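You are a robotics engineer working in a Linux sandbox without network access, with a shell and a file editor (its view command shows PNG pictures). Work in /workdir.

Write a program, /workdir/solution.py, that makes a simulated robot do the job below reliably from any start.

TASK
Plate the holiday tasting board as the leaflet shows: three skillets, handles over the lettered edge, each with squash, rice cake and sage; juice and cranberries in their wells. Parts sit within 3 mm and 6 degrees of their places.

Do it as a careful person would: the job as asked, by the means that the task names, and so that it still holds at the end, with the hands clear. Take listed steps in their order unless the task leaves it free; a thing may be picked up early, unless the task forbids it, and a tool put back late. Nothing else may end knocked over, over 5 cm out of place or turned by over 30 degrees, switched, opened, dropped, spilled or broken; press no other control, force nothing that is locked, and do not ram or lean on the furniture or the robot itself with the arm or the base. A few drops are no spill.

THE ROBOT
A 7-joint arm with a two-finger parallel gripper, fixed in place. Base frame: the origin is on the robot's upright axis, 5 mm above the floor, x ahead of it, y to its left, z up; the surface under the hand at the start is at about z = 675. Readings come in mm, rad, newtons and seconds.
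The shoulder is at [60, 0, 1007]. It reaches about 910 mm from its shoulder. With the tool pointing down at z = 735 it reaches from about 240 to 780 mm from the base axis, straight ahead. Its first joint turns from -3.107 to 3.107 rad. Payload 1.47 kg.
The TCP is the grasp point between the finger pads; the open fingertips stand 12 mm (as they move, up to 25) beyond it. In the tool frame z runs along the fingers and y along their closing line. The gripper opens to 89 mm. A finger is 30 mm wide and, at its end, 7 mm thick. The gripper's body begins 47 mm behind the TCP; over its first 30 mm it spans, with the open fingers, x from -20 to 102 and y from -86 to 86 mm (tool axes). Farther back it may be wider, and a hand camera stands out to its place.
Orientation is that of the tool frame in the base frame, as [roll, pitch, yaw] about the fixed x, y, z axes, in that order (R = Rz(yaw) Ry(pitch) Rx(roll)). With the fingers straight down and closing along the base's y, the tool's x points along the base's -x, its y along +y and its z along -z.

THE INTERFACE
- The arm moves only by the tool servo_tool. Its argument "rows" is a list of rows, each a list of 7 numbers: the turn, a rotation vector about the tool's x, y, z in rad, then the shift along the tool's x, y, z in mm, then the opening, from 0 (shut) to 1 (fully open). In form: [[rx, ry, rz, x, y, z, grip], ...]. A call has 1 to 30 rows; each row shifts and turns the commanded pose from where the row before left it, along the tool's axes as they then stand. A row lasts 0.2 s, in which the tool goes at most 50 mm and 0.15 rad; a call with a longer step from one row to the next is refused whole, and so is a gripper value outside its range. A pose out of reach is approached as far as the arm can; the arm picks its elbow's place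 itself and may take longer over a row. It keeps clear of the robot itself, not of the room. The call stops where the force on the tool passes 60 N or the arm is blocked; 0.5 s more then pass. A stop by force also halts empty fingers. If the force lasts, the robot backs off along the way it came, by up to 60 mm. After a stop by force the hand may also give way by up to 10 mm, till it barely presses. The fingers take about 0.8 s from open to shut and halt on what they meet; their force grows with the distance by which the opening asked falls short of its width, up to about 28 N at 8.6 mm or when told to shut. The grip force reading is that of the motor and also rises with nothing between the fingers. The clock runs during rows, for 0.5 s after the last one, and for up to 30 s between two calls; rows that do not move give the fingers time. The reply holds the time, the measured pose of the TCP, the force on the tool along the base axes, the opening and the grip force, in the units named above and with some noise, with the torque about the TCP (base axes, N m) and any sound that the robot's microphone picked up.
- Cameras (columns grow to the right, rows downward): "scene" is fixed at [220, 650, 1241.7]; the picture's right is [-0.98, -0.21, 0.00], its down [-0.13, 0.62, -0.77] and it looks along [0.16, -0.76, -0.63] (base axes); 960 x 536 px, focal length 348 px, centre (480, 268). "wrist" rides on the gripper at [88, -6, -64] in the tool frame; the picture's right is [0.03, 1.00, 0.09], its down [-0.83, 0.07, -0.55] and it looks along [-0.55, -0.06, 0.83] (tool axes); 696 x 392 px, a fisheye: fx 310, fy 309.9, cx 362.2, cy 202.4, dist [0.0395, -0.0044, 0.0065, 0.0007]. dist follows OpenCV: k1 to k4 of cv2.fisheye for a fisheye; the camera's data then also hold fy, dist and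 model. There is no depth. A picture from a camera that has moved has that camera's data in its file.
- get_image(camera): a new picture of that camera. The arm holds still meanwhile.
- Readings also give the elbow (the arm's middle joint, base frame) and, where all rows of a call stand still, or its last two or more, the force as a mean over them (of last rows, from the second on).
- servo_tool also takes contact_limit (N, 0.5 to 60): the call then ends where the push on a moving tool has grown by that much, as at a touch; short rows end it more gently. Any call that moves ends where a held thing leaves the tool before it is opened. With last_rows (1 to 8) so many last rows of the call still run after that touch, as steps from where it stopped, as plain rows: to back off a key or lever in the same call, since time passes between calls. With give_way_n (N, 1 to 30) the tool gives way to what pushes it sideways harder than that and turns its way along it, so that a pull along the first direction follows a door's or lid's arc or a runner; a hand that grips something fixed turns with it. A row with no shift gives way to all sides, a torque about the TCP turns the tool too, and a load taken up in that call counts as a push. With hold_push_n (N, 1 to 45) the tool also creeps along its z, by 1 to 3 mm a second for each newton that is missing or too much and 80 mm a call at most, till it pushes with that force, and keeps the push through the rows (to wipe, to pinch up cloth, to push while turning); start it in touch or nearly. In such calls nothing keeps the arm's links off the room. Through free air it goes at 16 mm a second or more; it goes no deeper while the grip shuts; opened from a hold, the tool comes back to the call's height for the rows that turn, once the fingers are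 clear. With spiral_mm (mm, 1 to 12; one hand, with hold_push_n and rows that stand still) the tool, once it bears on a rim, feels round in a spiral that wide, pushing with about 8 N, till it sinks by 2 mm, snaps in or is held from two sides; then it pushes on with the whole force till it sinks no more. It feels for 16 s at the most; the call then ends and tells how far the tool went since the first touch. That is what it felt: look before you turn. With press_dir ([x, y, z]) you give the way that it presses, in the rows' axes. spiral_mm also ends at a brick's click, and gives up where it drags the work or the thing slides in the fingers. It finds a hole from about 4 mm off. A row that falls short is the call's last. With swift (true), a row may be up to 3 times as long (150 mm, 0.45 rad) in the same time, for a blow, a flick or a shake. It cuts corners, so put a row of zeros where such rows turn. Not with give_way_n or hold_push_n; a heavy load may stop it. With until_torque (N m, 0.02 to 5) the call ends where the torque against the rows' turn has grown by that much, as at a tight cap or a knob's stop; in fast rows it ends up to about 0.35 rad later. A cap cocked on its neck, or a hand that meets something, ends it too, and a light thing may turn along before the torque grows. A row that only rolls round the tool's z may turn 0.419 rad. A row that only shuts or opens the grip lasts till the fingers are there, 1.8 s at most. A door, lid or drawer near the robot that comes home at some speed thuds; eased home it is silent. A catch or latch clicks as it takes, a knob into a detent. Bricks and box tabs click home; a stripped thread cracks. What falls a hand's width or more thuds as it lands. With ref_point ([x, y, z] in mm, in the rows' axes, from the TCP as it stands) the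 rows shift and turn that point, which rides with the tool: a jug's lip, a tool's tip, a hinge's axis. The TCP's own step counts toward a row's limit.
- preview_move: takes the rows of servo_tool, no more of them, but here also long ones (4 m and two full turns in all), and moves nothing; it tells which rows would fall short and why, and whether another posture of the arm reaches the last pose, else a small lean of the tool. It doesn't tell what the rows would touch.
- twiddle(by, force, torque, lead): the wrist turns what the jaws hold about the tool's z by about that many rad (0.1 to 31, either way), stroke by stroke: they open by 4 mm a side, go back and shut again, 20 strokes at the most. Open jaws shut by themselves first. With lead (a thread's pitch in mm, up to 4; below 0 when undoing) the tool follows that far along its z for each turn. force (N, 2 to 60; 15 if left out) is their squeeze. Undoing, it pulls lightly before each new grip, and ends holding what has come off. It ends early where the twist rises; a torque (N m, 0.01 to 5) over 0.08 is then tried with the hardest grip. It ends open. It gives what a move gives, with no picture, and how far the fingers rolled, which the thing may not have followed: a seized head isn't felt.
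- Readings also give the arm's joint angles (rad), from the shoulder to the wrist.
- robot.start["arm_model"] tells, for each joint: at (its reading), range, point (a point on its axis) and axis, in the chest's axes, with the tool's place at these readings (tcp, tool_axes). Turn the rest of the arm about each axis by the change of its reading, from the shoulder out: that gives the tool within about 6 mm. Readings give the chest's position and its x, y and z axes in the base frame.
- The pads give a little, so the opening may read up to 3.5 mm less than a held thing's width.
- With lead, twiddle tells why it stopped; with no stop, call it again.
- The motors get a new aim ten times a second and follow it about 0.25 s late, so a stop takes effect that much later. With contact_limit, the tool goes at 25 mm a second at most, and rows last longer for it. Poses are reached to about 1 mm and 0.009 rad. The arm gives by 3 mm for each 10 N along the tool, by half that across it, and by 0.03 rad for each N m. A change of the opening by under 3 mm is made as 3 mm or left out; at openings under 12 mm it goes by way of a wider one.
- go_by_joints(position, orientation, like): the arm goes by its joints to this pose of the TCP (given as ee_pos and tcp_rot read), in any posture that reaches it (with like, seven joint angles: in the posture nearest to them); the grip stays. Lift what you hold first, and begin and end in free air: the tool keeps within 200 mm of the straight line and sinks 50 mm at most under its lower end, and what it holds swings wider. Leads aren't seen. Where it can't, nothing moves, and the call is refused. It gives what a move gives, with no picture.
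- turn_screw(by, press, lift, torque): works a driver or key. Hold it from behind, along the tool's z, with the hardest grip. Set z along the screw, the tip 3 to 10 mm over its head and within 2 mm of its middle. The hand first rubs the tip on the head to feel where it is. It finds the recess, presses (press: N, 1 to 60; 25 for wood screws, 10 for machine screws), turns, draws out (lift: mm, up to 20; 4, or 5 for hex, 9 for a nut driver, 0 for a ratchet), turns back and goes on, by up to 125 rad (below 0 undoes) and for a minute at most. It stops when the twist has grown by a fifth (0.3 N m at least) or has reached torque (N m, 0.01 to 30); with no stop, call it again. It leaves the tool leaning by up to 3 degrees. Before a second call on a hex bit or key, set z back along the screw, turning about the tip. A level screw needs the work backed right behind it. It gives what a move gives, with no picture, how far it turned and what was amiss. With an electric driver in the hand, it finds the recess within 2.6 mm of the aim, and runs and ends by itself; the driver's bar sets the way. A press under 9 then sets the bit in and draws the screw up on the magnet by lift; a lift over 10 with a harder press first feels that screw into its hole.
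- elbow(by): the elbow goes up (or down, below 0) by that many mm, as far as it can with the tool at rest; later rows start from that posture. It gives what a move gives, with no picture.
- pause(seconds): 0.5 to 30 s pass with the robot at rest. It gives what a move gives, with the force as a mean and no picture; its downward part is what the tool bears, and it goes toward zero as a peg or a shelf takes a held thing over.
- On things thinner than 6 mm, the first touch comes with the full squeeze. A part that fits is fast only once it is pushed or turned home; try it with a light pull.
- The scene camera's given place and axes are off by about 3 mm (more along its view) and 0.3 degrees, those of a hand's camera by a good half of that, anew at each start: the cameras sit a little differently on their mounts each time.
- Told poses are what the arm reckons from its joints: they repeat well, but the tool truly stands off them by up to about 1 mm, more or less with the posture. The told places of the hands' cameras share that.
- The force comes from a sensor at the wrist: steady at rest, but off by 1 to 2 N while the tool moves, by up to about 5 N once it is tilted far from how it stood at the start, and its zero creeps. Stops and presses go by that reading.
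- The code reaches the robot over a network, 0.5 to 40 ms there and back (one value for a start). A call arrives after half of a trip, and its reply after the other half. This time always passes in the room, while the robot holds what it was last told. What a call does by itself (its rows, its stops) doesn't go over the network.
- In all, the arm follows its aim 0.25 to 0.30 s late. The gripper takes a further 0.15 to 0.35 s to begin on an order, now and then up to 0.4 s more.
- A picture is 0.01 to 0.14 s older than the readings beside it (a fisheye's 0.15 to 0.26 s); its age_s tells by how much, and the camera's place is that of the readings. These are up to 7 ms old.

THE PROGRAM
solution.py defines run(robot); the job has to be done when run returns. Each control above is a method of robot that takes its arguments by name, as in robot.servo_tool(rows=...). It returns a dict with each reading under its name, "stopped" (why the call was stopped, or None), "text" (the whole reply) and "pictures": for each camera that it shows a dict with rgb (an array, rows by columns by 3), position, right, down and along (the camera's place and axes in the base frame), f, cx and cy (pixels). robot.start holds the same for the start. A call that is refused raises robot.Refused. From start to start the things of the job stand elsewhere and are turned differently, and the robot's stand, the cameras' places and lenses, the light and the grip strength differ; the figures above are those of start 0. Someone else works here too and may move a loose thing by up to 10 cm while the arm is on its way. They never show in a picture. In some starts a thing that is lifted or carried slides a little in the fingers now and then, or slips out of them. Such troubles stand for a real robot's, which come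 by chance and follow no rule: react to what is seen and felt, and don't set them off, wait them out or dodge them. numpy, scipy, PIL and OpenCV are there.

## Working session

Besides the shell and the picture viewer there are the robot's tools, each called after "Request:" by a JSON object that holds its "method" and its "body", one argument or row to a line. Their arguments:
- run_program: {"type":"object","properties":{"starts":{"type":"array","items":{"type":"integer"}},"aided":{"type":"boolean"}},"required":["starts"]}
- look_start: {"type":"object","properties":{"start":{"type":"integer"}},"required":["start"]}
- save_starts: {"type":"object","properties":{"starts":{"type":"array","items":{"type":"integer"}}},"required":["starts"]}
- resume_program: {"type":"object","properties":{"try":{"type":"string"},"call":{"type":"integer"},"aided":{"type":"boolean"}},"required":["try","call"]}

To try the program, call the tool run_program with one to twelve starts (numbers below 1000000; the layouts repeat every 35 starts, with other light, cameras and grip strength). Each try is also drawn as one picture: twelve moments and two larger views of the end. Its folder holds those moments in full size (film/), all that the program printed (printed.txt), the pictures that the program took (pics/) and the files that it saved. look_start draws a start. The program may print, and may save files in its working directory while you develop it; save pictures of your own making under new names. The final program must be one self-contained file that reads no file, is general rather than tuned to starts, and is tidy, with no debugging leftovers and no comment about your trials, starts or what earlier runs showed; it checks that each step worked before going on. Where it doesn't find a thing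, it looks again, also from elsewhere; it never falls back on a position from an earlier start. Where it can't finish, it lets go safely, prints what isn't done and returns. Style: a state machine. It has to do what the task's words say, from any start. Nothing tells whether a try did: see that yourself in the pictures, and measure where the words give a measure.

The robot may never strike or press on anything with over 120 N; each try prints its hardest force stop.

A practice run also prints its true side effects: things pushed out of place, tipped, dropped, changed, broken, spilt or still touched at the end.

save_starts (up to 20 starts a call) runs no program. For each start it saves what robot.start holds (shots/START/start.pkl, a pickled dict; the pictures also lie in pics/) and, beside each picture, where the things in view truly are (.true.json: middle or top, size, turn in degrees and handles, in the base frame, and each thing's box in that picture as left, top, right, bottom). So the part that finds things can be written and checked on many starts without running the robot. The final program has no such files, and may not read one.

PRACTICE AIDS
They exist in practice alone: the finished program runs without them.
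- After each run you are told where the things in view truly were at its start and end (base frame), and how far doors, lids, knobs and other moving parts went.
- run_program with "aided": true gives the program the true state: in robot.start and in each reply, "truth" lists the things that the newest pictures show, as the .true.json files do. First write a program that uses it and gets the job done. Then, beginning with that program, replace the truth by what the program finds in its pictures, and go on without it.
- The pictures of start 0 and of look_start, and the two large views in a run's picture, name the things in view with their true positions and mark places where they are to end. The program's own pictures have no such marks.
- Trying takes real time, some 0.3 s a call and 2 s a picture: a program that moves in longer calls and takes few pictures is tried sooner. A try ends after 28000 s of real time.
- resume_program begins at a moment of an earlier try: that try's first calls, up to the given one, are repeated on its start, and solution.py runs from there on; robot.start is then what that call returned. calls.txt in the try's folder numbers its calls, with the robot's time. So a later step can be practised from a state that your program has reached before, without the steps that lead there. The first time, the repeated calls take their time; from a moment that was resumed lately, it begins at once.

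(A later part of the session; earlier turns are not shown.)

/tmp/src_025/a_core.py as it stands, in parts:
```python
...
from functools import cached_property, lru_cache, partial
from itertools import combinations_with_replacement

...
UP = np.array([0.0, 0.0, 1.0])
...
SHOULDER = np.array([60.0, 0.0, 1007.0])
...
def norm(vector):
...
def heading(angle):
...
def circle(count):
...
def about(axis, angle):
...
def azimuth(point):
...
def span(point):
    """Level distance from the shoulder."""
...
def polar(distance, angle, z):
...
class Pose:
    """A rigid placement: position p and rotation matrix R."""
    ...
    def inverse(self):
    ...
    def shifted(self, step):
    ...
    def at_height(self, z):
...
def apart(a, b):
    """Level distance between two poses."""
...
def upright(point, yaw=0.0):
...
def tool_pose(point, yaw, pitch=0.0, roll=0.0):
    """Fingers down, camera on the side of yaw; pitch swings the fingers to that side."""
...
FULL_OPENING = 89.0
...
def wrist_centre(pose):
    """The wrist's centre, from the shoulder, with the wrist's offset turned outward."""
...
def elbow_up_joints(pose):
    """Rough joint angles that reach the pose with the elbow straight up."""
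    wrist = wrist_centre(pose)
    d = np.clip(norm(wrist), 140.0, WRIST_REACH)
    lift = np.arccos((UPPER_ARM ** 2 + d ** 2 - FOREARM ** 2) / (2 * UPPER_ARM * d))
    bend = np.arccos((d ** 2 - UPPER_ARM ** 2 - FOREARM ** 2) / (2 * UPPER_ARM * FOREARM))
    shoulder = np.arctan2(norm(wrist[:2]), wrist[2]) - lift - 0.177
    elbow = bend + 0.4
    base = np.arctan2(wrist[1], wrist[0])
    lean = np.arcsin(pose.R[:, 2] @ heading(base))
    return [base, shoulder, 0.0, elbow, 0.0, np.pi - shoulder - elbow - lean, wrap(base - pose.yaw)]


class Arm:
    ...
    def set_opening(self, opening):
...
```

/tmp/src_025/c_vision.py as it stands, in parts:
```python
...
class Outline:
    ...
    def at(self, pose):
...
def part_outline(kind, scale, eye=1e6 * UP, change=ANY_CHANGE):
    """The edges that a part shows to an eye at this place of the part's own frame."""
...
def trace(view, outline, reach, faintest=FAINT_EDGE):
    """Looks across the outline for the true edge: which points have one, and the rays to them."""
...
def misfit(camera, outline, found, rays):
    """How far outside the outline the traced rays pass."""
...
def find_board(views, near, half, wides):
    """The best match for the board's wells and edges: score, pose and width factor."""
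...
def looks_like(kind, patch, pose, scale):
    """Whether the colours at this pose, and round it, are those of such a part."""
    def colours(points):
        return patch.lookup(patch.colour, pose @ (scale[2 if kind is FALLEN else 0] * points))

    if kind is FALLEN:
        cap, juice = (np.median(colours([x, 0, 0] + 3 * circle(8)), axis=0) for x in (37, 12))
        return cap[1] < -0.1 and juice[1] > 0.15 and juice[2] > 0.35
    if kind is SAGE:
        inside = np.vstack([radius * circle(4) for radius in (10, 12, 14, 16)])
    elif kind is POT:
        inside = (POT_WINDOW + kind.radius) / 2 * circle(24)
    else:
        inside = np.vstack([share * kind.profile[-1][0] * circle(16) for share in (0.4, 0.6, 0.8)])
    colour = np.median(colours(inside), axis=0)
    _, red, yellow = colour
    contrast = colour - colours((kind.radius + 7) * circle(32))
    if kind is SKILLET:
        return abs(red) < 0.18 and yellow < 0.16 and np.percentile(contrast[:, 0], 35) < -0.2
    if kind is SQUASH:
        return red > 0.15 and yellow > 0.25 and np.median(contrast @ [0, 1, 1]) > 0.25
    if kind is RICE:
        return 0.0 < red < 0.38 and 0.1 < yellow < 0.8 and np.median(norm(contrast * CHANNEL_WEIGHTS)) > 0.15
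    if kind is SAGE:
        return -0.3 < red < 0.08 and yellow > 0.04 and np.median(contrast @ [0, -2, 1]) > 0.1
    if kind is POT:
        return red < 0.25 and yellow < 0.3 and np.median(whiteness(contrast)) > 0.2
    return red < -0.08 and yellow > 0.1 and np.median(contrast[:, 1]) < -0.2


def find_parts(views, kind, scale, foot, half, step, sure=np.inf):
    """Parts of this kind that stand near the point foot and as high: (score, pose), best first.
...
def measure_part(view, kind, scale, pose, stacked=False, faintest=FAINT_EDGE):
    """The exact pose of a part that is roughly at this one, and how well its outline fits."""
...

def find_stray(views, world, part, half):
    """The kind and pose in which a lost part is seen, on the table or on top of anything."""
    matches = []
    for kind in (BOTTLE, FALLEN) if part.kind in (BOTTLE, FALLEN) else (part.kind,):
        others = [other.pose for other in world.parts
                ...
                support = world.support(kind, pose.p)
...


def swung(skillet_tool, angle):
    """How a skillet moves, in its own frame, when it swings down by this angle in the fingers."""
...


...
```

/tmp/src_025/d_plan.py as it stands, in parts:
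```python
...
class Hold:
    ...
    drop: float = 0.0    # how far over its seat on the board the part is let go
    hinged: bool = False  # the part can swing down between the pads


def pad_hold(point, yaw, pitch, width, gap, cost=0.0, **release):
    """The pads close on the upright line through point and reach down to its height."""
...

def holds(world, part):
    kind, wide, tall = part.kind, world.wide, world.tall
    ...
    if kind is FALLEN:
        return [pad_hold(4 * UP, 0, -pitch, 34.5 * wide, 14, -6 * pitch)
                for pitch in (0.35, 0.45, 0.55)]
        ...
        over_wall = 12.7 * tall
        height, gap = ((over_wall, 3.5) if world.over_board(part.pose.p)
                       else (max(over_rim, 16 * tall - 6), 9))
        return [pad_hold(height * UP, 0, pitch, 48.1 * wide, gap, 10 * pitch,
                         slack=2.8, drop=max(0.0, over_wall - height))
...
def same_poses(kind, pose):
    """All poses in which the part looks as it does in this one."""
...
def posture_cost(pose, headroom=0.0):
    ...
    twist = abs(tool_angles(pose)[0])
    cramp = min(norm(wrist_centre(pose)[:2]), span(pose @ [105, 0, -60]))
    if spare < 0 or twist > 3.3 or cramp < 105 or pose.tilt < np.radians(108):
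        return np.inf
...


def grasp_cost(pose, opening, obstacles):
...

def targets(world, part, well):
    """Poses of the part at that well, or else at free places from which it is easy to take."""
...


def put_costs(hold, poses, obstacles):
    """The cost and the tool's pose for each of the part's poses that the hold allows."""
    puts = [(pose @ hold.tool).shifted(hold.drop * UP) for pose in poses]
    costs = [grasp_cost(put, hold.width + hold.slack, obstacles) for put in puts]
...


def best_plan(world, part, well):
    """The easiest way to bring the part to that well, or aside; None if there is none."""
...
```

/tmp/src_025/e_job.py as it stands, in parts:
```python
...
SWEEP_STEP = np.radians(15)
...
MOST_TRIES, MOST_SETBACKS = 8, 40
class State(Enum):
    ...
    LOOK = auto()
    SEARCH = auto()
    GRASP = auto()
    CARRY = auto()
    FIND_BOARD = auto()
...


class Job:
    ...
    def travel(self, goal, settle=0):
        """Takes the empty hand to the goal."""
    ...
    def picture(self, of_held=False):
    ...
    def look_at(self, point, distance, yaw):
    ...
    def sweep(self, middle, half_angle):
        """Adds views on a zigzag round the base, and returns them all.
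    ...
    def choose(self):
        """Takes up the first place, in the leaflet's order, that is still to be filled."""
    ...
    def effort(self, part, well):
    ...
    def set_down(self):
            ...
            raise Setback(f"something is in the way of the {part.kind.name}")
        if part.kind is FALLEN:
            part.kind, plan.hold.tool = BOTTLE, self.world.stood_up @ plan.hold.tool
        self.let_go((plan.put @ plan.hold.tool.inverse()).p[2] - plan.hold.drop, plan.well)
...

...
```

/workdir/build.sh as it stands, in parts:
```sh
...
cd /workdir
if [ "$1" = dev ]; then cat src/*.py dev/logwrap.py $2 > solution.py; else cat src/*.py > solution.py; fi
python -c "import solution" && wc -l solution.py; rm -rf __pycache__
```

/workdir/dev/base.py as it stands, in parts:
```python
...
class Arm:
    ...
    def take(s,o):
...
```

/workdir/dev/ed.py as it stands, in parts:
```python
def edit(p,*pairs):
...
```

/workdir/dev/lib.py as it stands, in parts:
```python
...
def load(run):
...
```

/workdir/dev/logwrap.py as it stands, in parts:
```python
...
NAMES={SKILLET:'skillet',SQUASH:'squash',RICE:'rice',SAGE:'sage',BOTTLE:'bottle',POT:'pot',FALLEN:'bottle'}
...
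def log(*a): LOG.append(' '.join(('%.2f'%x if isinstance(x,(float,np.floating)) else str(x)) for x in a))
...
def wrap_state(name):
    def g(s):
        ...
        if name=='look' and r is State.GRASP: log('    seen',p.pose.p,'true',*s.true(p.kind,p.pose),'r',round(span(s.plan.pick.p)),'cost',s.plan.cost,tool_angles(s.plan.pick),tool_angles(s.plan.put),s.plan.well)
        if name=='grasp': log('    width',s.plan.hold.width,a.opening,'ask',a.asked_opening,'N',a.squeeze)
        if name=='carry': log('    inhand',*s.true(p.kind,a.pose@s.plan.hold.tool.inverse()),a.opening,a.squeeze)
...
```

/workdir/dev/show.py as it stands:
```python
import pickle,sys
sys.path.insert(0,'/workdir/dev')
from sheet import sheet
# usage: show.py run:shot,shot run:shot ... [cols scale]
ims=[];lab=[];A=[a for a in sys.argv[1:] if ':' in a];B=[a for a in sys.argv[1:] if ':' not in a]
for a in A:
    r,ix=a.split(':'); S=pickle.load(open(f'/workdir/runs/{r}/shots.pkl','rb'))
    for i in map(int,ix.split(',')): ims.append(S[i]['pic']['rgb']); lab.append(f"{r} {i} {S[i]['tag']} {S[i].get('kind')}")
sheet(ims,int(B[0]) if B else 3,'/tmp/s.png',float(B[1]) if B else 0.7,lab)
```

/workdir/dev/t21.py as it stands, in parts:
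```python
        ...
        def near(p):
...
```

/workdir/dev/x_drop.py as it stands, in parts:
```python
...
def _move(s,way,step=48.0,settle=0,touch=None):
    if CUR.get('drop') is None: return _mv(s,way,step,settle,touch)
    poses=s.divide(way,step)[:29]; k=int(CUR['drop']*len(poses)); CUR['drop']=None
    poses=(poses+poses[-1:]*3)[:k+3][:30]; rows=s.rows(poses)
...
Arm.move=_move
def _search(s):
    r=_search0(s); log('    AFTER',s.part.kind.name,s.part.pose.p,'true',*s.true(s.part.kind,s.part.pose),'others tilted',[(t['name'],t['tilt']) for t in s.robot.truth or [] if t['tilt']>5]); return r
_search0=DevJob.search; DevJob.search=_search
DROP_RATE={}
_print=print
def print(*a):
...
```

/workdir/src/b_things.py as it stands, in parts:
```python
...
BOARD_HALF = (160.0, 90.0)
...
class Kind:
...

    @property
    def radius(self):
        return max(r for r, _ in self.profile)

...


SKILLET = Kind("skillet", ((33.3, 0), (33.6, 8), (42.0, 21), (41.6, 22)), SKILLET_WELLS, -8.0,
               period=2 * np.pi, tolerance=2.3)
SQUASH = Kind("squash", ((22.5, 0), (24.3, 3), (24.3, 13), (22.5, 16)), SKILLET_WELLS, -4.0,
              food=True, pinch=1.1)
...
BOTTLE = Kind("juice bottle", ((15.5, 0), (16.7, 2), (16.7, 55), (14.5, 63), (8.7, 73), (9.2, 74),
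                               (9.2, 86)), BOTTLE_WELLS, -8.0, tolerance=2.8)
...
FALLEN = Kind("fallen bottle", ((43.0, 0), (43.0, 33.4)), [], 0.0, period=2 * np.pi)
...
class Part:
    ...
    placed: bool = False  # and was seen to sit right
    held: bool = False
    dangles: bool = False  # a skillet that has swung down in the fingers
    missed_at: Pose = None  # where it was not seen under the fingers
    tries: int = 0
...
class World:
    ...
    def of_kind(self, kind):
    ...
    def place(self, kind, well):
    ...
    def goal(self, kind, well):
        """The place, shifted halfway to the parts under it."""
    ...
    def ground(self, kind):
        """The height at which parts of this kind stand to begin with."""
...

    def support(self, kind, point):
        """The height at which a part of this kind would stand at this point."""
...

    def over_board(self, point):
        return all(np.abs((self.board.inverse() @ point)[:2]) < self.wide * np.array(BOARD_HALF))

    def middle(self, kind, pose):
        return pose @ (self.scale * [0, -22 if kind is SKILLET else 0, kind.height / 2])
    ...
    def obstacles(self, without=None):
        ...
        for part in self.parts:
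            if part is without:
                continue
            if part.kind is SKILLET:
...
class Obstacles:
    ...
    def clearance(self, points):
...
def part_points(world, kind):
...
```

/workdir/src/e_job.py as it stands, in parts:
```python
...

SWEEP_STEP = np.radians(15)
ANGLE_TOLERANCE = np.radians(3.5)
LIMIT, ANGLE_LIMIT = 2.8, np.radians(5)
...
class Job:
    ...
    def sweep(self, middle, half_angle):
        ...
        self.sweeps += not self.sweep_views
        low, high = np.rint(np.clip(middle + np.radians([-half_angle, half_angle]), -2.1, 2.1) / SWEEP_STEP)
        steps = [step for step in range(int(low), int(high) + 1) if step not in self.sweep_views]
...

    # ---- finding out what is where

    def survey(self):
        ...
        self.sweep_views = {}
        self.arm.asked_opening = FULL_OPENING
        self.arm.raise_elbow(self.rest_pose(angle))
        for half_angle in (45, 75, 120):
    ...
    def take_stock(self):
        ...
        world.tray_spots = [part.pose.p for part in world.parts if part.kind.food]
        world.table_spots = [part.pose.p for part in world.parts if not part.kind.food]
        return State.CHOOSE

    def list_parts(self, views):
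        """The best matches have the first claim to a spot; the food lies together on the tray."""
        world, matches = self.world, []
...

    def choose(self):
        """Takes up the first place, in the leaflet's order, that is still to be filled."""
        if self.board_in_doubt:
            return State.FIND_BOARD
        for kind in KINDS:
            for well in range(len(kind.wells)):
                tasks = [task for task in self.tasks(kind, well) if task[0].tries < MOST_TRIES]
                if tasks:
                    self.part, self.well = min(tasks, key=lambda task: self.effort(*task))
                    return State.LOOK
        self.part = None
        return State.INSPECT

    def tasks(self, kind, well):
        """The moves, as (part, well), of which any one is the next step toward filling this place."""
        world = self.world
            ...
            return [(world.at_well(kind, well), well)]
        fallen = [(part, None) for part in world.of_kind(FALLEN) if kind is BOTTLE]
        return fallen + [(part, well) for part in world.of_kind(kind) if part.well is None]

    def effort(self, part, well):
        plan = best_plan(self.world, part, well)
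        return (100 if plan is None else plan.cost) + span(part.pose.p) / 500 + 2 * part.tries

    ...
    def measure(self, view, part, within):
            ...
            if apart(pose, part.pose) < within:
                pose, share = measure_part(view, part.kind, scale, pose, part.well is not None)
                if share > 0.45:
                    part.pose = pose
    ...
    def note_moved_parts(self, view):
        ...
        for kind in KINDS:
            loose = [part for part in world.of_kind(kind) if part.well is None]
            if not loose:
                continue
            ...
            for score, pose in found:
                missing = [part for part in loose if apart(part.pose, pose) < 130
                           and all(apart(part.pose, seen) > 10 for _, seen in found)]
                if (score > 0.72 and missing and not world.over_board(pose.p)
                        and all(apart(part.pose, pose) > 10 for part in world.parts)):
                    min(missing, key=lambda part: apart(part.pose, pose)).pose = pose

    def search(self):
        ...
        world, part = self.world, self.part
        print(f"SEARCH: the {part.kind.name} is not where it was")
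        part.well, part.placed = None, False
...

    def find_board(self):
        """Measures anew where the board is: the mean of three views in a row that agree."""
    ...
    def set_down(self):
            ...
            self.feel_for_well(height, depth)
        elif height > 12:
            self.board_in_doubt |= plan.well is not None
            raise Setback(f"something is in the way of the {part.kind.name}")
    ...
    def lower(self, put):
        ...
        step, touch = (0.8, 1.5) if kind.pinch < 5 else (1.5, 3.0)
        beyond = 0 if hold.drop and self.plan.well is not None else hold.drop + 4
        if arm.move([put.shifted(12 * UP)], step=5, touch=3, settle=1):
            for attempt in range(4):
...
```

```bash
cd /workdir/dev; python - <<'E'
from lib import *
P=Pose([367.6, -166.0, 905.3],about('xyz',[2.477, -0.002, 0.702]))
print(wrist_centre(P),norm(wrist_centre(P)[:2]),norm(wrist_centre(P)),span(P@[105,0,-60]))
import os
R=[]
for d in sorted(glob.glob('/workdir/runs/02[3-6]*')):
    try:S=load(os.path.basename(d))
    except: continue
    for i,s in enumerate(S):
        T=Pose(s['p'],s['R']); w=wrist_centre(T)
        R.append((round(norm(w[:2])),round(w[2]),round(norm(w)),round(span(T@[105,0,-60])),os.path.basename(d),i,s['tag']))
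R.sort(); print(*R[:25],sep='\n')
R.sort(key=lambda r:r[2]); print(); print(*R[:10],sep='\n')
E
grep -B8 "there: None" ../runs/023_start18/log.txt | grep -E "seen|CARRY"
```

```text
[144.79 -38.78  53.52] 149.89556817925103 159.1635689510265 370.4790575943569
(120, -63, 136, 339, '023_start18', 44, 'grasp')
(127, 225, 258, 326, '025_start40', 83, 'look')
(133, -99, 166, 360, '026_start49', 47, 'carry')
(133, -99, 166, 360, '026_start49', 48, 'carry')
(136, 99, 168, 334, '026_start55', 108, 'find_board')
(139, 238, 275, 335, '026_start59', 38, 'check')
(139, 239, 277, 338, '026_start59', 115, 'find_board')
(141, 238, 277, 337, '026_start59', 32, 'check')
(142, 249, 286, 340, '026_start59', 116, 'find_board')
(143, 97, 173, 343, '025_start36', 93, 'find_board')
(150, 57, 160, 348, '025_start47', 54, 'check')
(150, 57, 161, 349, '025_start47', 82, 'find_board')
(152, 37, 156, 350, '025_start47', 42, 'check')
(153, 20, 154, 368, '026_start55', 55, 'check')
(153, 57, 163, 381, '023_start18', 15, 'look')
(153, 86, 176, 382, '026_start54', 132, 'find_board')
(154, 64, 167, 382, '025_start38', 94, 'find_board')
(154, 86, 177, 383, '026_start54', 131, 'find_board')
(155, 67, 169, 382, '026_start54', 82, 'check')
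(155, 127, 201, 383, '024_start13', 24, 'look')
(156, -2, 156, 385, '026_start55', 60, 'look')
(157, -2, 157, 386, '026_start55', 62, 'look')
(157, -1, 157, 385, '026_start55', 57, 'look')
(158, -3, 158, 385, '026_start49', 77, 'check')
(158, -2, 158, 387, '026_start55', 61, 'look')

(120, -63, 136, 339, '023_start18', 44, 'grasp')
(153, 20, 154, 368, '026_start55', 55, 'check')
(152, 37, 156, 350, '025_start47', 42, 'check')
(156, -2, 156, 385, '026_start55', 60, 'look')
(157, -2, 157, 386, '026_start55', 62, 'look')
(157, -1, 157, 385, '026_start55', 57, 'look')
(158, -3, 158, 385, '026_start49', 77, 'check')
(158, -2, 158, 387, '026_start55', 61, 'look')
(158, -1, 158, 386, '026_start55', 59, 'look')
(159, -3, 159, 386, '026_start49', 69, 'check')
    seen [434.9  91.5 718. ] true [1.1 0.5 1. ]  tilt 0 r 386 cost 10.30 [ 1.1  0.3 -0. ] [0.8 0.3 0. ] 0
CARRY call 875 shot 156 squash
    seen [436.   92.3 718. ] true [1.  0.7 1. ]  tilt 0 r 386 cost 10.04 [0.5 0.3 0. ] [0.5 0.3 0. ] 0
CARRY call 899 shot 160 squash
```

```bash
cd /workdir; sed -n 144,300p runs/026_start51/log.txt | grep -v -E "CHOOSE|measure_board" | cut -c1-130 | sed -e 's/stopped in row \([0-9]*\): the force on the tool changed by as much as was aske\?/r\1/' | head -120
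```

```text
    AFTER squash [527.4 165.5 793.6] true [ 0.6 -0.5 -0.6]  tilt 0 others tilted []
LOOK call 235 shot 48 squash
    seen [478.8 317.4 780. ] true [-0.8 -0.4  0. ]  tilt 0 r 526 cost 6.64 [1.7 0.1 0. ] [2.1 0.1 0. ] 0
GRASP call 238 shot 49 squash
    there 1.00 [ 1.1 -0.9  0. ]
    grip 51.24 52.40 2.90
    width 52.34 52.40 ask 51.24 N 3.10
CARRY call 246 shot 50 squash
    inhand [-0.6 -0.1  0. ]  tilt 0 52.40 2.70
SET_DOWN call 248 shot 51 squash
    stop 250 r4 [528.1 166.9 840.9] [-0.4  0.2 -0.2]
    stop 252 r6 [528.3 166.8 841.2] [-0.3  0.1  0. ]
    stop 254 r6 [528.1 167.  840.8] [-0.2  0.3  0.2]
    stop 256 r6 [527.4 167.3 841. ] [-0.2  0.3  0.1]
    lower [ 0.2  0.3 11.3] 2.80
CHECK call 258 shot 51 squash
    RESULT squash False 6.09 0.00 [ 5.8 -1.8  0. ] true [ 1.4 -2.3 -0.6]  tilt 0
LOOK call 262 shot 52 squash
    seen [528.  164.6 793.6] true [ 0.   0.4 -0.6]  tilt 0 r 496 cost 11.55 [2.3 0.1 0. ] [2.1 0.1 0. ] 0
GRASP call 265 shot 53 squash
    there 0.43 [ 2.5 -0.   0. ]
    grip 51.24 52.40 3.00
    width 52.34 52.40 ask 51.24 N 3.80
CARRY call 273 shot 54 squash
    inhand [-0.5 -0.4 -0.1]  tilt 0 52.40 3.70
SET_DOWN call 275 shot 55 squash
    stop 277 r17 [527.1 167.2 829.3] [ 0.2  0.1 -0.2]
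    lower [ 0.1 -0.3  0. ] 3.20
CHECK call 279 shot 55 squash
    RESULT squash False 6.21 0.00 [ 5.7 -2.4  0. ] true [ 0.3 -0.4 -0.6]  tilt 0
LOOK call 283 shot 56 squash
    seen [532.6 165.6 793.6] true [-5.6  1.4 -0.6]  tilt 0 r 501 cost 12.01 [2.6 0.1 0. ] [0.5 0.1 0. ] 0
GRASP call 286 shot 57 squash
    there 0.15 [7.3 4.4 0. ]
  !! Setback('the squash is not under the fingers')
LOOK call 291 shot 58 squash
    seen [532.4 165.9 793.6] true [-5.4  1.1 -0.6]  tilt 0 r 501 cost 12.05 [2.6 0.1 0. ] [0.5 0.1 0. ] 0
GRASP call 295 shot 59 squash
    grip 51.24 52.10 2.80
    width 52.34 52.10 ask 51.24 N 3.10
CARRY call 302 shot 59 squash
    inhand [ 4.7  4.5 14.8]  tilt 0 52.10 2.80
SET_DOWN call 304 shot 60 squash
    stop 306 r16 [526.8 166.6 830.5] [0.1 0.  0. ]
    lower [-0.2 -0.4  1.3] 1.90
CHECK call 308 shot 60 squash
    RESULT squash False 5.65 0.00 [-4.4 -0.9  0. ] true [ 0.5 -0.2 -0.6]  tilt 0
LOOK call 312 shot 61 squash
    seen [535.3 175.6 793.6] true [-8.3 -8.6 -0.6]  tilt 0 r 507 cost 15.68 [-2.6  0.3  0. ] [-1.3  0.3  0. ] 0
GRASP call 315 shot 62 squash
    there 0.43 [2.4 0.7 0. ]
    grip 51.24 52.40 2.80
    width 52.34 52.40 ask 51.24 N 2.90
CARRY call 323 shot 63 squash
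    inhand [ 2.  -4.7 14.3]  tilt 0 52.40 2.90
SET_DOWN call 325 shot 64 squash
    stop 327 r17 [527.3 167.5 832.6] [-0.2  0.   0.5]
    lower [ 0.6 -0.3  0.3] 3.10
CHECK call 329 shot 64 squash
    RESULT squash False 10.20 0.00 [ 6.8 -7.6  0. ] true [ 2.8 -1.4 -0.6]  tilt 0
LOOK call 333 shot 65 squash
    seen [521.6 166.6 793.6] true [ 7.4 -0.6 -0.6]  tilt 0 r 491 cost 11.65 [-0.4  0.1  0. ] [-1.1  0.1  0. ] 0
GRASP call 336 shot 66 squash
    there 0.28 [-3.1 -3.2  0. ]
  !! Setback('the squash is not under the fingers')
LOOK call 341 shot 67 squash
    seen [534.3 159.9 793.6] true [-5.3  6.1 -0.6]  tilt 0 r 501 cost 14.28 [2.  0.2 0. ] [-1.3  0.2  0. ] 0
GRASP call 345 shot 68 squash
    there 0.37 [ 4.7 -3.   0. ]
  !! Setback('the squash is not under the fingers')
LOOK call 350 shot 69 squash
    seen [534.2 159.7 793.6] true [-5.2  6.3 -0.6]  tilt 0 r 501 cost 15.56 [2.1 0.3 0. ] [-1.3  0.3  0. ] 0
GRASP call 354 shot 70 squash
    grip 51.24 52.10 2.40
    width 52.34 52.10 ask 51.24 N 2.20
CARRY call 361 shot 70 squash
    inhand [ 2.1 -4.  14.2]  tilt 0 52.10 2.00
SET_DOWN call 363 shot 71 squash
    stop 365 r17 [527.5 166.8 831.3] [-0.2 -0.2  0.3]
    stop 367 r7 [526.3 167.5 831.3] [-0.3  0.1  0.3]
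    lower [-0.1 -0.4  0.1] 2.60
CHECK call 369 shot 71 squash
    RESULT squash False 7.72 0.00 [ 5.9 -5.   0. ] true [ 1.9 -2.6 -0.6]  tilt 0
LOOK call 373 shot 72 squash
    seen [564.1 351.3 780. ] true [-0.1 -0.3  0. ]  tilt 0 r 614 cost 2.66 [-0.1  0.   0. ] [0.5 0.  0. ] 1
GRASP call 376 shot 73 squash
    there 1.00 [-1.6 -1.   0. ]
    grip 51.24 52.10 2.50
    width 52.34 52.10 ask 51.24 N 3.90
CARRY call 384 shot 74 squash
    inhand [0.7 0.2 0.4]  tilt 0 52.10 3.70
SET_DOWN call 386 shot 75 squash
    lower [-0.1  0.1 -0.7] 3.50
CHECK call 390 shot 75 squash
    RESULT squash True 1.33 0.00 [1.3 0.5 0. ] true [ 1.5  0.  -0.6]  tilt 0
LOOK call 394 shot 76 squash
    seen [531.4 161.4 793.6] true [-3.4  3.6 -0.6]  tilt 0 r 498 cost 9.79 [1.8 0.2 0. ] [2.5 0.2 0. ] 2
GRASP call 397 shot 77 squash
    there 0.43 [ 2.4 -4.6  0. ]
  !! Setback('the squash is not under the fingers')
LOOK call 402 shot 78 squash
    seen [521.5 167.6 793.6] true [ 6.5 -2.6 -0.6]  tilt 0 r 491 cost 8.12 [-0.5  0.2  0. ] [-0.4  0.2 -0. ] 2
GRASP call 406 shot 79 squash
    there 0.45 [-2.3 -2.2  0. ]
    stop 411 r6 [521.6 168.  844.9] [-0.3  0.2  0. ]
  !! Setback('the fingers met something on their way to the squash')
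LOOK call 412 shot 80 squash
    seen [531.2 160.2 793.6] true [-2.2  5.8 -0.6]  tilt 0 r 498 cost 10.22 [1.6 0.2 0. ] [2.5 0.2 0. ] 2
GRASP call 416 shot 81 squash
    there 0.35 [ 3.1 -4.6  0. ]
  !! Setback('the squash is not under the fingers')
LOOK call 421 shot 82 squash
    seen [522.1 168.1 793.6] true [ 6.9 -2.1 -0.6]  tilt 0 r 492 cost 8.94 [-0.9  0.2  0. ] [-0.4  0.2 -0. ] 2
GRASP call 425 shot 83 squash
    there 0.60 [-0.   1.6  0. ]
    grip 51.24 52.40 3.40
    width 52.34 52.40 ask 51.24 N 3.70
CARRY call 433 shot 84 squash
    inhand [ 8.  -4.3 14.8]  tilt 0 52.40 3.10
SET_DOWN call 435 shot 85 squash
```

```bash
cd /workdir; grep -A9 "^GRASP.*fallen" runs/0[12]*/log.txt | grep -E "width|inhand|lower|!!" | cut -c1-140 | head -40; grep -E "width 1[89]|width 2[012]" runs/026_start49/log.txt | tail -2;  sed -n 414,430p runs/026_start49/log.txt | grep -E "inhand|lower" | cut -c1-170; cd dev; python show.py 026_start49:122 1 1.6
```

```text
runs/020_start3/log.txt-    width 35.62 32.40 ask 22.62 N 18.50
runs/020_start3/log.txt-    inhand [  1.7  14.8 -37.9] -146 tilt 2 32.40 18.00
runs/020_start3/log.txt-    lower [ 0.4 -0.2 -4. ] 17.60
runs/026_start49/log.txt-    width 33.55 30.00 ask 20.55 N 26.40
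runs/026_start49/log.txt-    inhand [ -8.   -9.7 -60.6] 93 tilt 18 29.20 23.50
runs/026_start49/log.txt-    lower [-0.3  0.9 20.6] 23.20
runs/026_start49/log.txt-  !! Setback('something is in the way of the fallen bottle')
runs/026_start50/log.txt-    width 35.78 32.90 ask 22.78 N 24.30
runs/026_start50/log.txt-    inhand [  7.9  12.9 -33. ] 178 tilt 2 32.90 23.80
runs/026_start50/log.txt-    lower [-0.  -0.1 -3.1] 24.50
runs/026_start51/log.txt-    width 37.54 34.40 ask 24.54 N 24.60
runs/026_start51/log.txt-    inhand [ -9.6  14.2 -37.2] 120 tilt 2 34.40 24.30
runs/026_start51/log.txt-    lower [ 0.2 -0.6 -3.8] 24.00
    width 18.77 18.80 ask 5.77 N 28.00
    width 18.77 18.80 ask 5.77 N 27.90
    inhand [ -8.7  -8.9 -61.1] -110 tilt 18 29.20 22.80
    lower [ 0.   0.4 20.5] 22.80
    inhand [ -8.1  -9.1 -61.1] -110 tilt 17 29.20 22.70
    lower [-0.1 -0.2 20.8] 22.60
    inhand [ -7.8  -9.4 -61.5] -110 tilt 17 29.20 22.80
```

```bash
cd /workdir; cp -r src /tmp/src_026; cd dev; python - <<'E'
from ed import edit
edit('src/b_things.py',
("""    held: bool = False
""","""    held: bool = False
    lost: bool = False    # its pose is only where to begin looking
"""),
(("    def support(self, kind, point):","    @property\n    def stood_up"),""),
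("""    def middle(self, kind, pose):""","""    def is_astray(self, part):
        \"\"\"Whether a part has come to lie aslant, on its side, or on the board but not at a well.\"\"\"
        return part.well is None and not part.lost and (
            part.kind is FALLEN or part.pose.tilt > 0.01 or self.over_board(part.pose.p, part.kind.radius / 2))

    def middle(self, kind, pose):"""),
("""    def over_board(self, point):
        return all(np.abs((self.board.inverse() @ point)[:2]) < self.wide * np.array(BOARD_HALF))
""","""    def over_board(self, point, margin=0.0):
        return all(np.abs((self.board.inverse() @ point)[:2]) < self.wide * np.array(BOARD_HALF) + margin)
"""),
("            if part is without:\n","            if part is without or part.lost:\n"),
)
edit('src/c_vision.py',
(("def find_stray(","def swung("),'''def find_stray(views, world, part, near, half, spacing):
    """The kind and rough pose in which a lost part is seen, on the table or on top of anything."""
    matches = []
    for kind in (BOTTLE, FALLEN) if part.kind in (BOTTLE, FALLEN) else (part.kind,):
        others = [other.pose for other in world.parts
                  if other is not part and not other.lost and (other.kind is kind or other.well is None)]
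        for height in np.arange(world.table + 1, world.board.p[2] + 38, spacing):
            for score, pose in find_parts(views, kind, world.scale, near.at_height(height).p, half, 2.0):
                score -= apart(pose, near) / 4000
                if (score > 0.45 and (height < world.table + 28 or world.over_board(pose.p, 30))
                        and all(apart(pose, other) > 25 or height > other.p[2] + 10 and apart(pose, other) > 6
                                for other in others)):
                    matches.append((score, kind, pose))
    return max(matches, key=lambda match: match[0])[1:] if matches else None


def measure_stray(views, kind, scale, pose):
    """The exact pose of a part that may lie aslant, from several close views."""
    middle = Pose(part_outline(kind, scale).points.mean(axis=0))
    stiffness = [0.1, 0.1, 0.1, *np.full(2, 30 if kind in (BOTTLE, FALLEN) else 0.1), 0.1, 1.0]

    def fit(lean):
        def moved(x):
            return pose @ middle @ Pose(x[:3], Rotation.from_rotvec(x[3:6] / 25).as_matrix()) @ middle.inverse()

        def misfits(x):
            return np.concatenate([misfit(view.pose, outline.at(moved(x)), *traced) - x[6]
                                   for view, outline, traced in zip(views, outlines, traces)])

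        x = np.r_[0 * UP, 25 * lean, 0]
        for reach in (5.0, 3.5, 2.5, 2.5):
            outlines = [part_outline(kind, scale, moved(x).inverse() @ view.pose.p) for view in views]
            traces = [trace(view, outline.at(moved(x)), reach) for view, outline in zip(views, outlines)]
            x = least_squares(lambda x: np.r_[misfits(x), stiffness * x], x, loss="soft_l1", f_scale=0.7).x
        return np.exp(-misfits(x) ** 2).sum(), moved(x)

    return max((fit(lean) for lean in [0 * UP, *0.35 * circle(4)]), key=lambda found: found[0])[1]


'''))
edit('src/d_plan.py',
("""    hinged: bool = False  # the part can swing down between the pads
""","""    hinged: bool = False  # the part can swing down between the pads
    rights: bool = False  # it serves to stand a fallen bottle up
"""),
("def holds(world, part):",'''def fallen_holds(world):
    """Holds to stand a fallen bottle up; failing those, to lay it where that can be done."""
    width = 31.5 * world.wide
    axis = Pose(width / 2 * UP)
    found = [pad_hold(4 * UP, 0, -pitch, width, 16, -6 * pitch, rights=True) for pitch in (0.35, 0.45, 0.55)]
    for yaw, pitch, roll in product((0, np.pi), (0.0, 0.3, 0.6, 0.9), (0.0, -0.33, 0.33)):
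        hold = pad_hold((4 + 15 * abs(roll)) * UP, yaw, pitch, width, 9, 12 + 8 * abs(roll), slack=7)
        hold.tool = axis @ Pose(R=about("x", roll)) @ axis.inverse() @ hold.tool
        found.append(hold)
    return found


def holds(world, part):'''),
(("        return [pad_hold(4 * UP, 0, -pitch, 34.5","    if kind is SQUASH:\n        # Beside"),"        return fallen_holds(world)\n"),
("""        height, gap = ((over_wall, 3.5) if world.over_board(part.pose.p)
                       else (max(over_rim, 16 * tall - 6), 9))
""","""        in_skillet = any(norm(part.pose.p - world.place(kind, well).p) < 12 for well in range(len(kind.wells)))
        height, gap = (over_wall, 3.5) if in_skillet else (max(over_rim, 16 * tall - 6), 9)
"""),
(("def targets(","def put_costs("),'''def free_places(world, part, kind):
    """Poses from which the part, as a thing of this kind, would be easy to take."""
    spots = world.tray_spots if kind.food else world.table_spots
    obstacles = world.obstacles(without=part)
    points = part_points(world, kind) * [1.2, 1.2, 1] + 6 * UP
    easy = min(holds(world, Part(kind, Pose())), key=lambda hold: hold.cost)
    poses = [upright((a + b) / 2, part.pose.yaw + turn)
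             for a, b in combinations_with_replacement(spots, 2) for turn in np.arange(12) * np.pi / 6]
    return [pose for pose in poses if 330 < span(pose.p) < 620 and obstacles.clearance(pose @ points) > 4
            and grasp_cost(pose @ easy.tool, easy.width + easy.gap, obstacles) < 2]


def targets(world, part, well):
    """Poses of the part at that well, or else at free places."""
    if well is not None:
        return same_poses(part.kind, world.goal(part.kind, well))
    standing = free_places(world, part, BOTTLE) if part.kind is FALLEN else []
    return free_places(world, part, part.kind) + [pose @ world.stood_up for pose in standing]


'''),
("shifted(hold.drop * UP) for pose in poses]","shifted(hold.drop * UP) for pose in poses if (pose.tilt > 1) == hold.rights]"),
("    cramp = min(norm(wrist_centre(pose)[:2]), span(pose @ [105, 0, -60]))\n","    wrist = wrist_centre(pose)\n    cramp = min(norm(wrist[:2]), norm(wrist) - 55, span(pose @ [105, 0, -60]))\n"),
)
edit('src/a_core.py',("from itertools import combinations_with_replacement","from itertools import combinations_with_replacement, product"))
edit('src/e_job.py',
("SWEEP_STEP = np.radians(15)\n","SWEEP_STEP, SWEEP_LIMIT = np.radians(15), np.radians(105)\nFAR_STATIONS, NEAR_STATIONS = [(530, 0.75)], [(410, 0.42), (320, 0.2)]  # distance and pitch\n"),
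(("        low, high = np.rint(np.clip(middle","    # ---- finding out"),'''        ends = np.clip(middle + np.radians([-half_angle, half_angle]), -SWEEP_LIMIT, SWEEP_LIMIT)
        low, high = np.rint(ends / SWEEP_STEP).astype(int)
        stations = [(step * SWEEP_STEP, *station) for step in range(low, high + 1)
                    for station in (FAR_STATIONS if (step + self.sweeps) % 2 else NEAR_STATIONS)]
        if azimuth(self.arm.pose.p) > middle:
            stations.reverse()
        self.arm.set_opening(FULL_OPENING)
        for angle, distance, pitch in [station for station in stations if station not in self.sweep_views]:
            try:
                self.travel(tool_pose(polar(distance, angle, self.world.table + 230), angle, pitch), settle=2)
                self.sweep_views[angle, distance, pitch] = self.picture()
            except Setback as setback:
                print(f"A view is left out: {setback}")
        return list(self.sweep_views.values())

'''),
("        self.arm.asked_opening = FULL_OPENING\n        self.arm.raise_elbow","        self.arm.raise_elbow"),
("""if not part.kind.food]
        return State.CHOOSE
""","""if not part.kind.food]
        world.parts += [Part(kind, Pose(SHOULDER), lost=True)
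                        for kind in KINDS for _ in kind.wells[len(world.of_kind(kind)):]]
        return State.CHOOSE
"""),
(("    def choose(self):","    def tasks("),'''    def choose(self):
        """Clears what lies astray, then takes up the first open place in the leaflet's order."""
        if self.board_in_doubt:
            return State.FIND_BOARD
        strays = [(part, None) for part in self.world.parts if self.world.is_astray(part)]
        places = [self.tasks(kind, well) for kind in KINDS for well in range(len(kind.wells))]
        for tasks in [strays] + places:
            tasks = [task for task in tasks if task[0].tries < MOST_TRIES]
            if tasks:
                self.part, self.well = min(tasks, key=lambda task: self.effort(*task))
                return State.SEARCH if self.part.lost else State.LOOK
        self.part = None
        return State.INSPECT

'''),
("""        fallen = [(part, None) for part in world.of_kind(FALLEN) if kind is BOTTLE]
        return fallen + [(part""","        return [(part"),
("""        plan = best_plan(self.world, part, well)
        return (100""","""        if part.lost:
            return 200
        plan = best_plan(self.world, part, well)
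        return (100"""),
("""                pose, share = measure_part(view, part.kind, scale, pose, part.well is not None)
""","""                guess = part.pose if part.pose.tilt > 0.01 else pose
                pose, share = measure_part(view, part.kind, scale, guess, part.well is not None)
"""),
("""            loose = [part for part in world.of_kind(kind) if part.well is None]
""","""            loose = [part for part in world.of_kind(kind) if part.well is None and not world.is_astray(part)]
"""),
("""                missing = [part for part in loose if apart(part.pose, pose) < 130
                           and all(apart(part.pose, seen) > 10 for _, seen in found)]
                if (score > 0.72 and missing and not world.over_board(pose.p)
                        and all(apart(part.pose, pose) > 10 for part in world.parts)):
                    min(missing, key=lambda part: apart(part.pose, pose)).pose = pose
""","""                missing = [part for part in loose if apart(part.pose, pose) < 130 and not part.lost
                           and all(apart(part.pose, seen) > 10 for _, seen in found)]
                if (score > 0.72 and missing and not world.over_board(pose.p)
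                        and all(apart(part.pose, pose) > 10 for part in world.parts)):
                    min(missing, key=lambda part: apart(part.pose, pose)).pose = pose
"""),
(("        print(f\"SEARCH: the {part.kind.name} is not where it was\")","    def find_board(self):"),'''        print(f"SEARCH: looking for the {part.kind.name}")
        part.well, part.placed, part.lost = None, False, True
        angle = azimuth(part.pose.p)
        last = polar(np.clip(span(part.pose.p), 300, 700), angle, world.table)
        views = [self.look_at(last + side * heading(angle + np.pi / 2), 320, angle) for side in (-70, 70)]
        found = find_stray(views, world, part, part.pose, 280, 7)
        if found is None:
            self.sweep_views = {}
            found = find_stray(self.sweep(azimuth(world.board.p), 85), world, part, world.board, 760, 11)
        if found is None:
            part.tries += 3
            return State.CHOOSE
        part.kind, part.pose = found
        part.lost = False
        return State.LOCATE

    def locate(self):
        """Measures a part that has been found again from three sides, for its height and slant."""
        world, part = self.world, self.part
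        angle, middle = azimuth(part.pose.p), world.middle(part.kind, part.pose)
        views = [self.look_at(middle + 70 * heading(angle + turn), 200, angle) for turn in (-2, 0, 2)]
        part.kind, pose = find_stray(views, world, part, part.pose, 110, 3) or (part.kind, part.pose)
        pose = measure_stray(views, part.kind, world.scale, pose)
        if pose.tilt < np.radians(7):
            levels = [z for z in (world.ground(part.kind), world.board.p[2]) if abs(z - pose.p[2]) < 2.5]
            pose = upright(pose.p, pose.yaw).at_height((levels + [pose.p[2]])[0])
        part.pose = pose
        return State.CHOOSE

'''),
("        elif height > 12:\n","        elif height > (30 if plan.well is None else 8):\n"),
("        beyond = 0 if hold.drop and self.plan.well is not None else hold.drop + 4\n","        beyond = hold.drop + 10 if self.plan.well is None else 0 if hold.drop else 4\n"),
)
edit('dev/logwrap.py',
("        if name=='grasp': log(","""        if name=='locate':
            L=[t for t in s.robot.truth or [] if NAMES[p.kind] in t['name']]
            if L:
                m=p.pose@(s.world.scale*[0,-21.8 if p.kind is SKILLET else 0,p.kind.height/2]); t=min(L,key=lambda t:norm(t['centre']-m)); log('    LOCATED',p.kind.name,p.pose.p,'tilt',round(np.degrees(p.pose.tilt)),'true',t['centre']-m,t['tilt'],'board',s.world.over_board(p.pose.p))
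        if name=='grasp': log("""))
edit('dev/x_drop.py',("k=int(CUR['drop']*len(poses))","k=int(CUR['drop']*min(len(poses),14))"),("DROP_RATE={}","DROP_RATE={'squash':.45,'rice cake':.35,'sage':.35,'juice bottle':.45}"),
(("def _search(s):","DROP_RATE={"),""))
E
cat plantest.py; cd ..; ./build.sh dev dev/x_drop.py
```

```text
from lib import *
slip=int(sys.argv[1]); K={k.name:k for k in KINDS}
for s in (map(int,sys.argv[2:]) if sys.argv[2:] else range(25)):
    w=pickle.load(open(f'/tmp/worlds/{s}.pkl','rb')); W=World()
    W.__dict__.update(w,board=Pose(*w['board']),leaflet=Pose(*w['leaflet']),parts=[Part(K[n],Pose(*p)) for n,p in w['parts']]); W.handles_slip=bool(slip)
    W.tray_spots=[p.pose.p for p in W.parts if p.kind.food]; W.table_spots=[p.pose.p for p in W.parts if not p.kind.food]
    J=Job.__new__(Job); J.world=W; J.board_in_doubt=False
    out=[];t0=time.time()
    while J.choose() is State.LOOK:
        part=J.part; k=part.kind; part.tries+=1
        if slip and k is not SKILLET: break
        P=J.make_plan()
        if P is None: out.append(f'NONE {k.name} r{span(part.pose.p):.0f};'); part.tries=99; continue
        a=tool_angles(P.pick); c=tool_angles(P.put)
        if slip or P.cost>7 or P.well is None or max(abs(a[0]),abs(c[0]))>2.95: out.append(f'{k.name[:4]}{"*" if P.well is None else ""} r{span(part.pose.p):.0f} c{P.cost:.0f} t{a[0]:.1f}/{c[0]:.1f} p{a[1]:.1f} ro{a[2]:.1f}'+(f' a{np.degrees(np.arctan2(P.hold.tool.p[1],P.hold.tool.p[0])):.0f}' if slip else '')+';')
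        q=P.put@P.hold.tool.inverse()
        if P.well is None: part.pose=upright(q.p-P.hold.drop*UP,q.yaw)
        else: part.pose=W.place(k,P.well); part.placed=True; part.well=P.well
    print(s,round(time.time()-t0),'drop %.1f/%.1f'%(rim_hold(W,1,0.).drop,8*W.tall) if slip else '',*out,flush=True)
2006 solution.py
```

```bash
cd /workdir/dev; python - <<'E'
from ed import edit
edit('src/e_job.py',("    SEARCH = auto()\n","    SEARCH = auto()\n    LOCATE = auto()\n"),
("        if part.kind is FALLEN:\n            part.kind, plan.hold.tool","        if plan.hold.rights:\n            part.kind, plan.hold.tool"))
E
cd ..; ./build.sh dev dev/x_drop.py; cd dev; (timeout 550 python plantest.py 1 > /tmp/p1.txt 2>&1 &) ; timeout 550 python plantest.py 0 > /tmp/p0.txt 2>&1; grep -c . /tmp/p0.txt /tmp/p1.txt; grep -E "NONE|\*|Error" /tmp/p0.txt /tmp/p1.txt | cut -c1-330
```

```text
2007 solution.py
/tmp/p0.txt:25
/tmp/p1.txt:25
/tmp/p0.txt:7 1  skil* r723 c12 t-0.4/-0.4 p-0.0 ro0.8; cran r850 c9 t-0.1/-1.4 p0.8 ro0.0;
/tmp/p1.txt:7 0 drop 5.9/7.0 skil r387 c2 t-0.4/-2.4 p0.0 ro0.8 a-135; skil r628 c5 t2.8/2.7 p0.0 ro-0.8 a-45; skil* r723 c3 t-0.4/-2.7 p-0.0 ro0.8 a-165; skil r489 c2 t-0.2/0.0 p0.0 ro0.8 a-30;
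```

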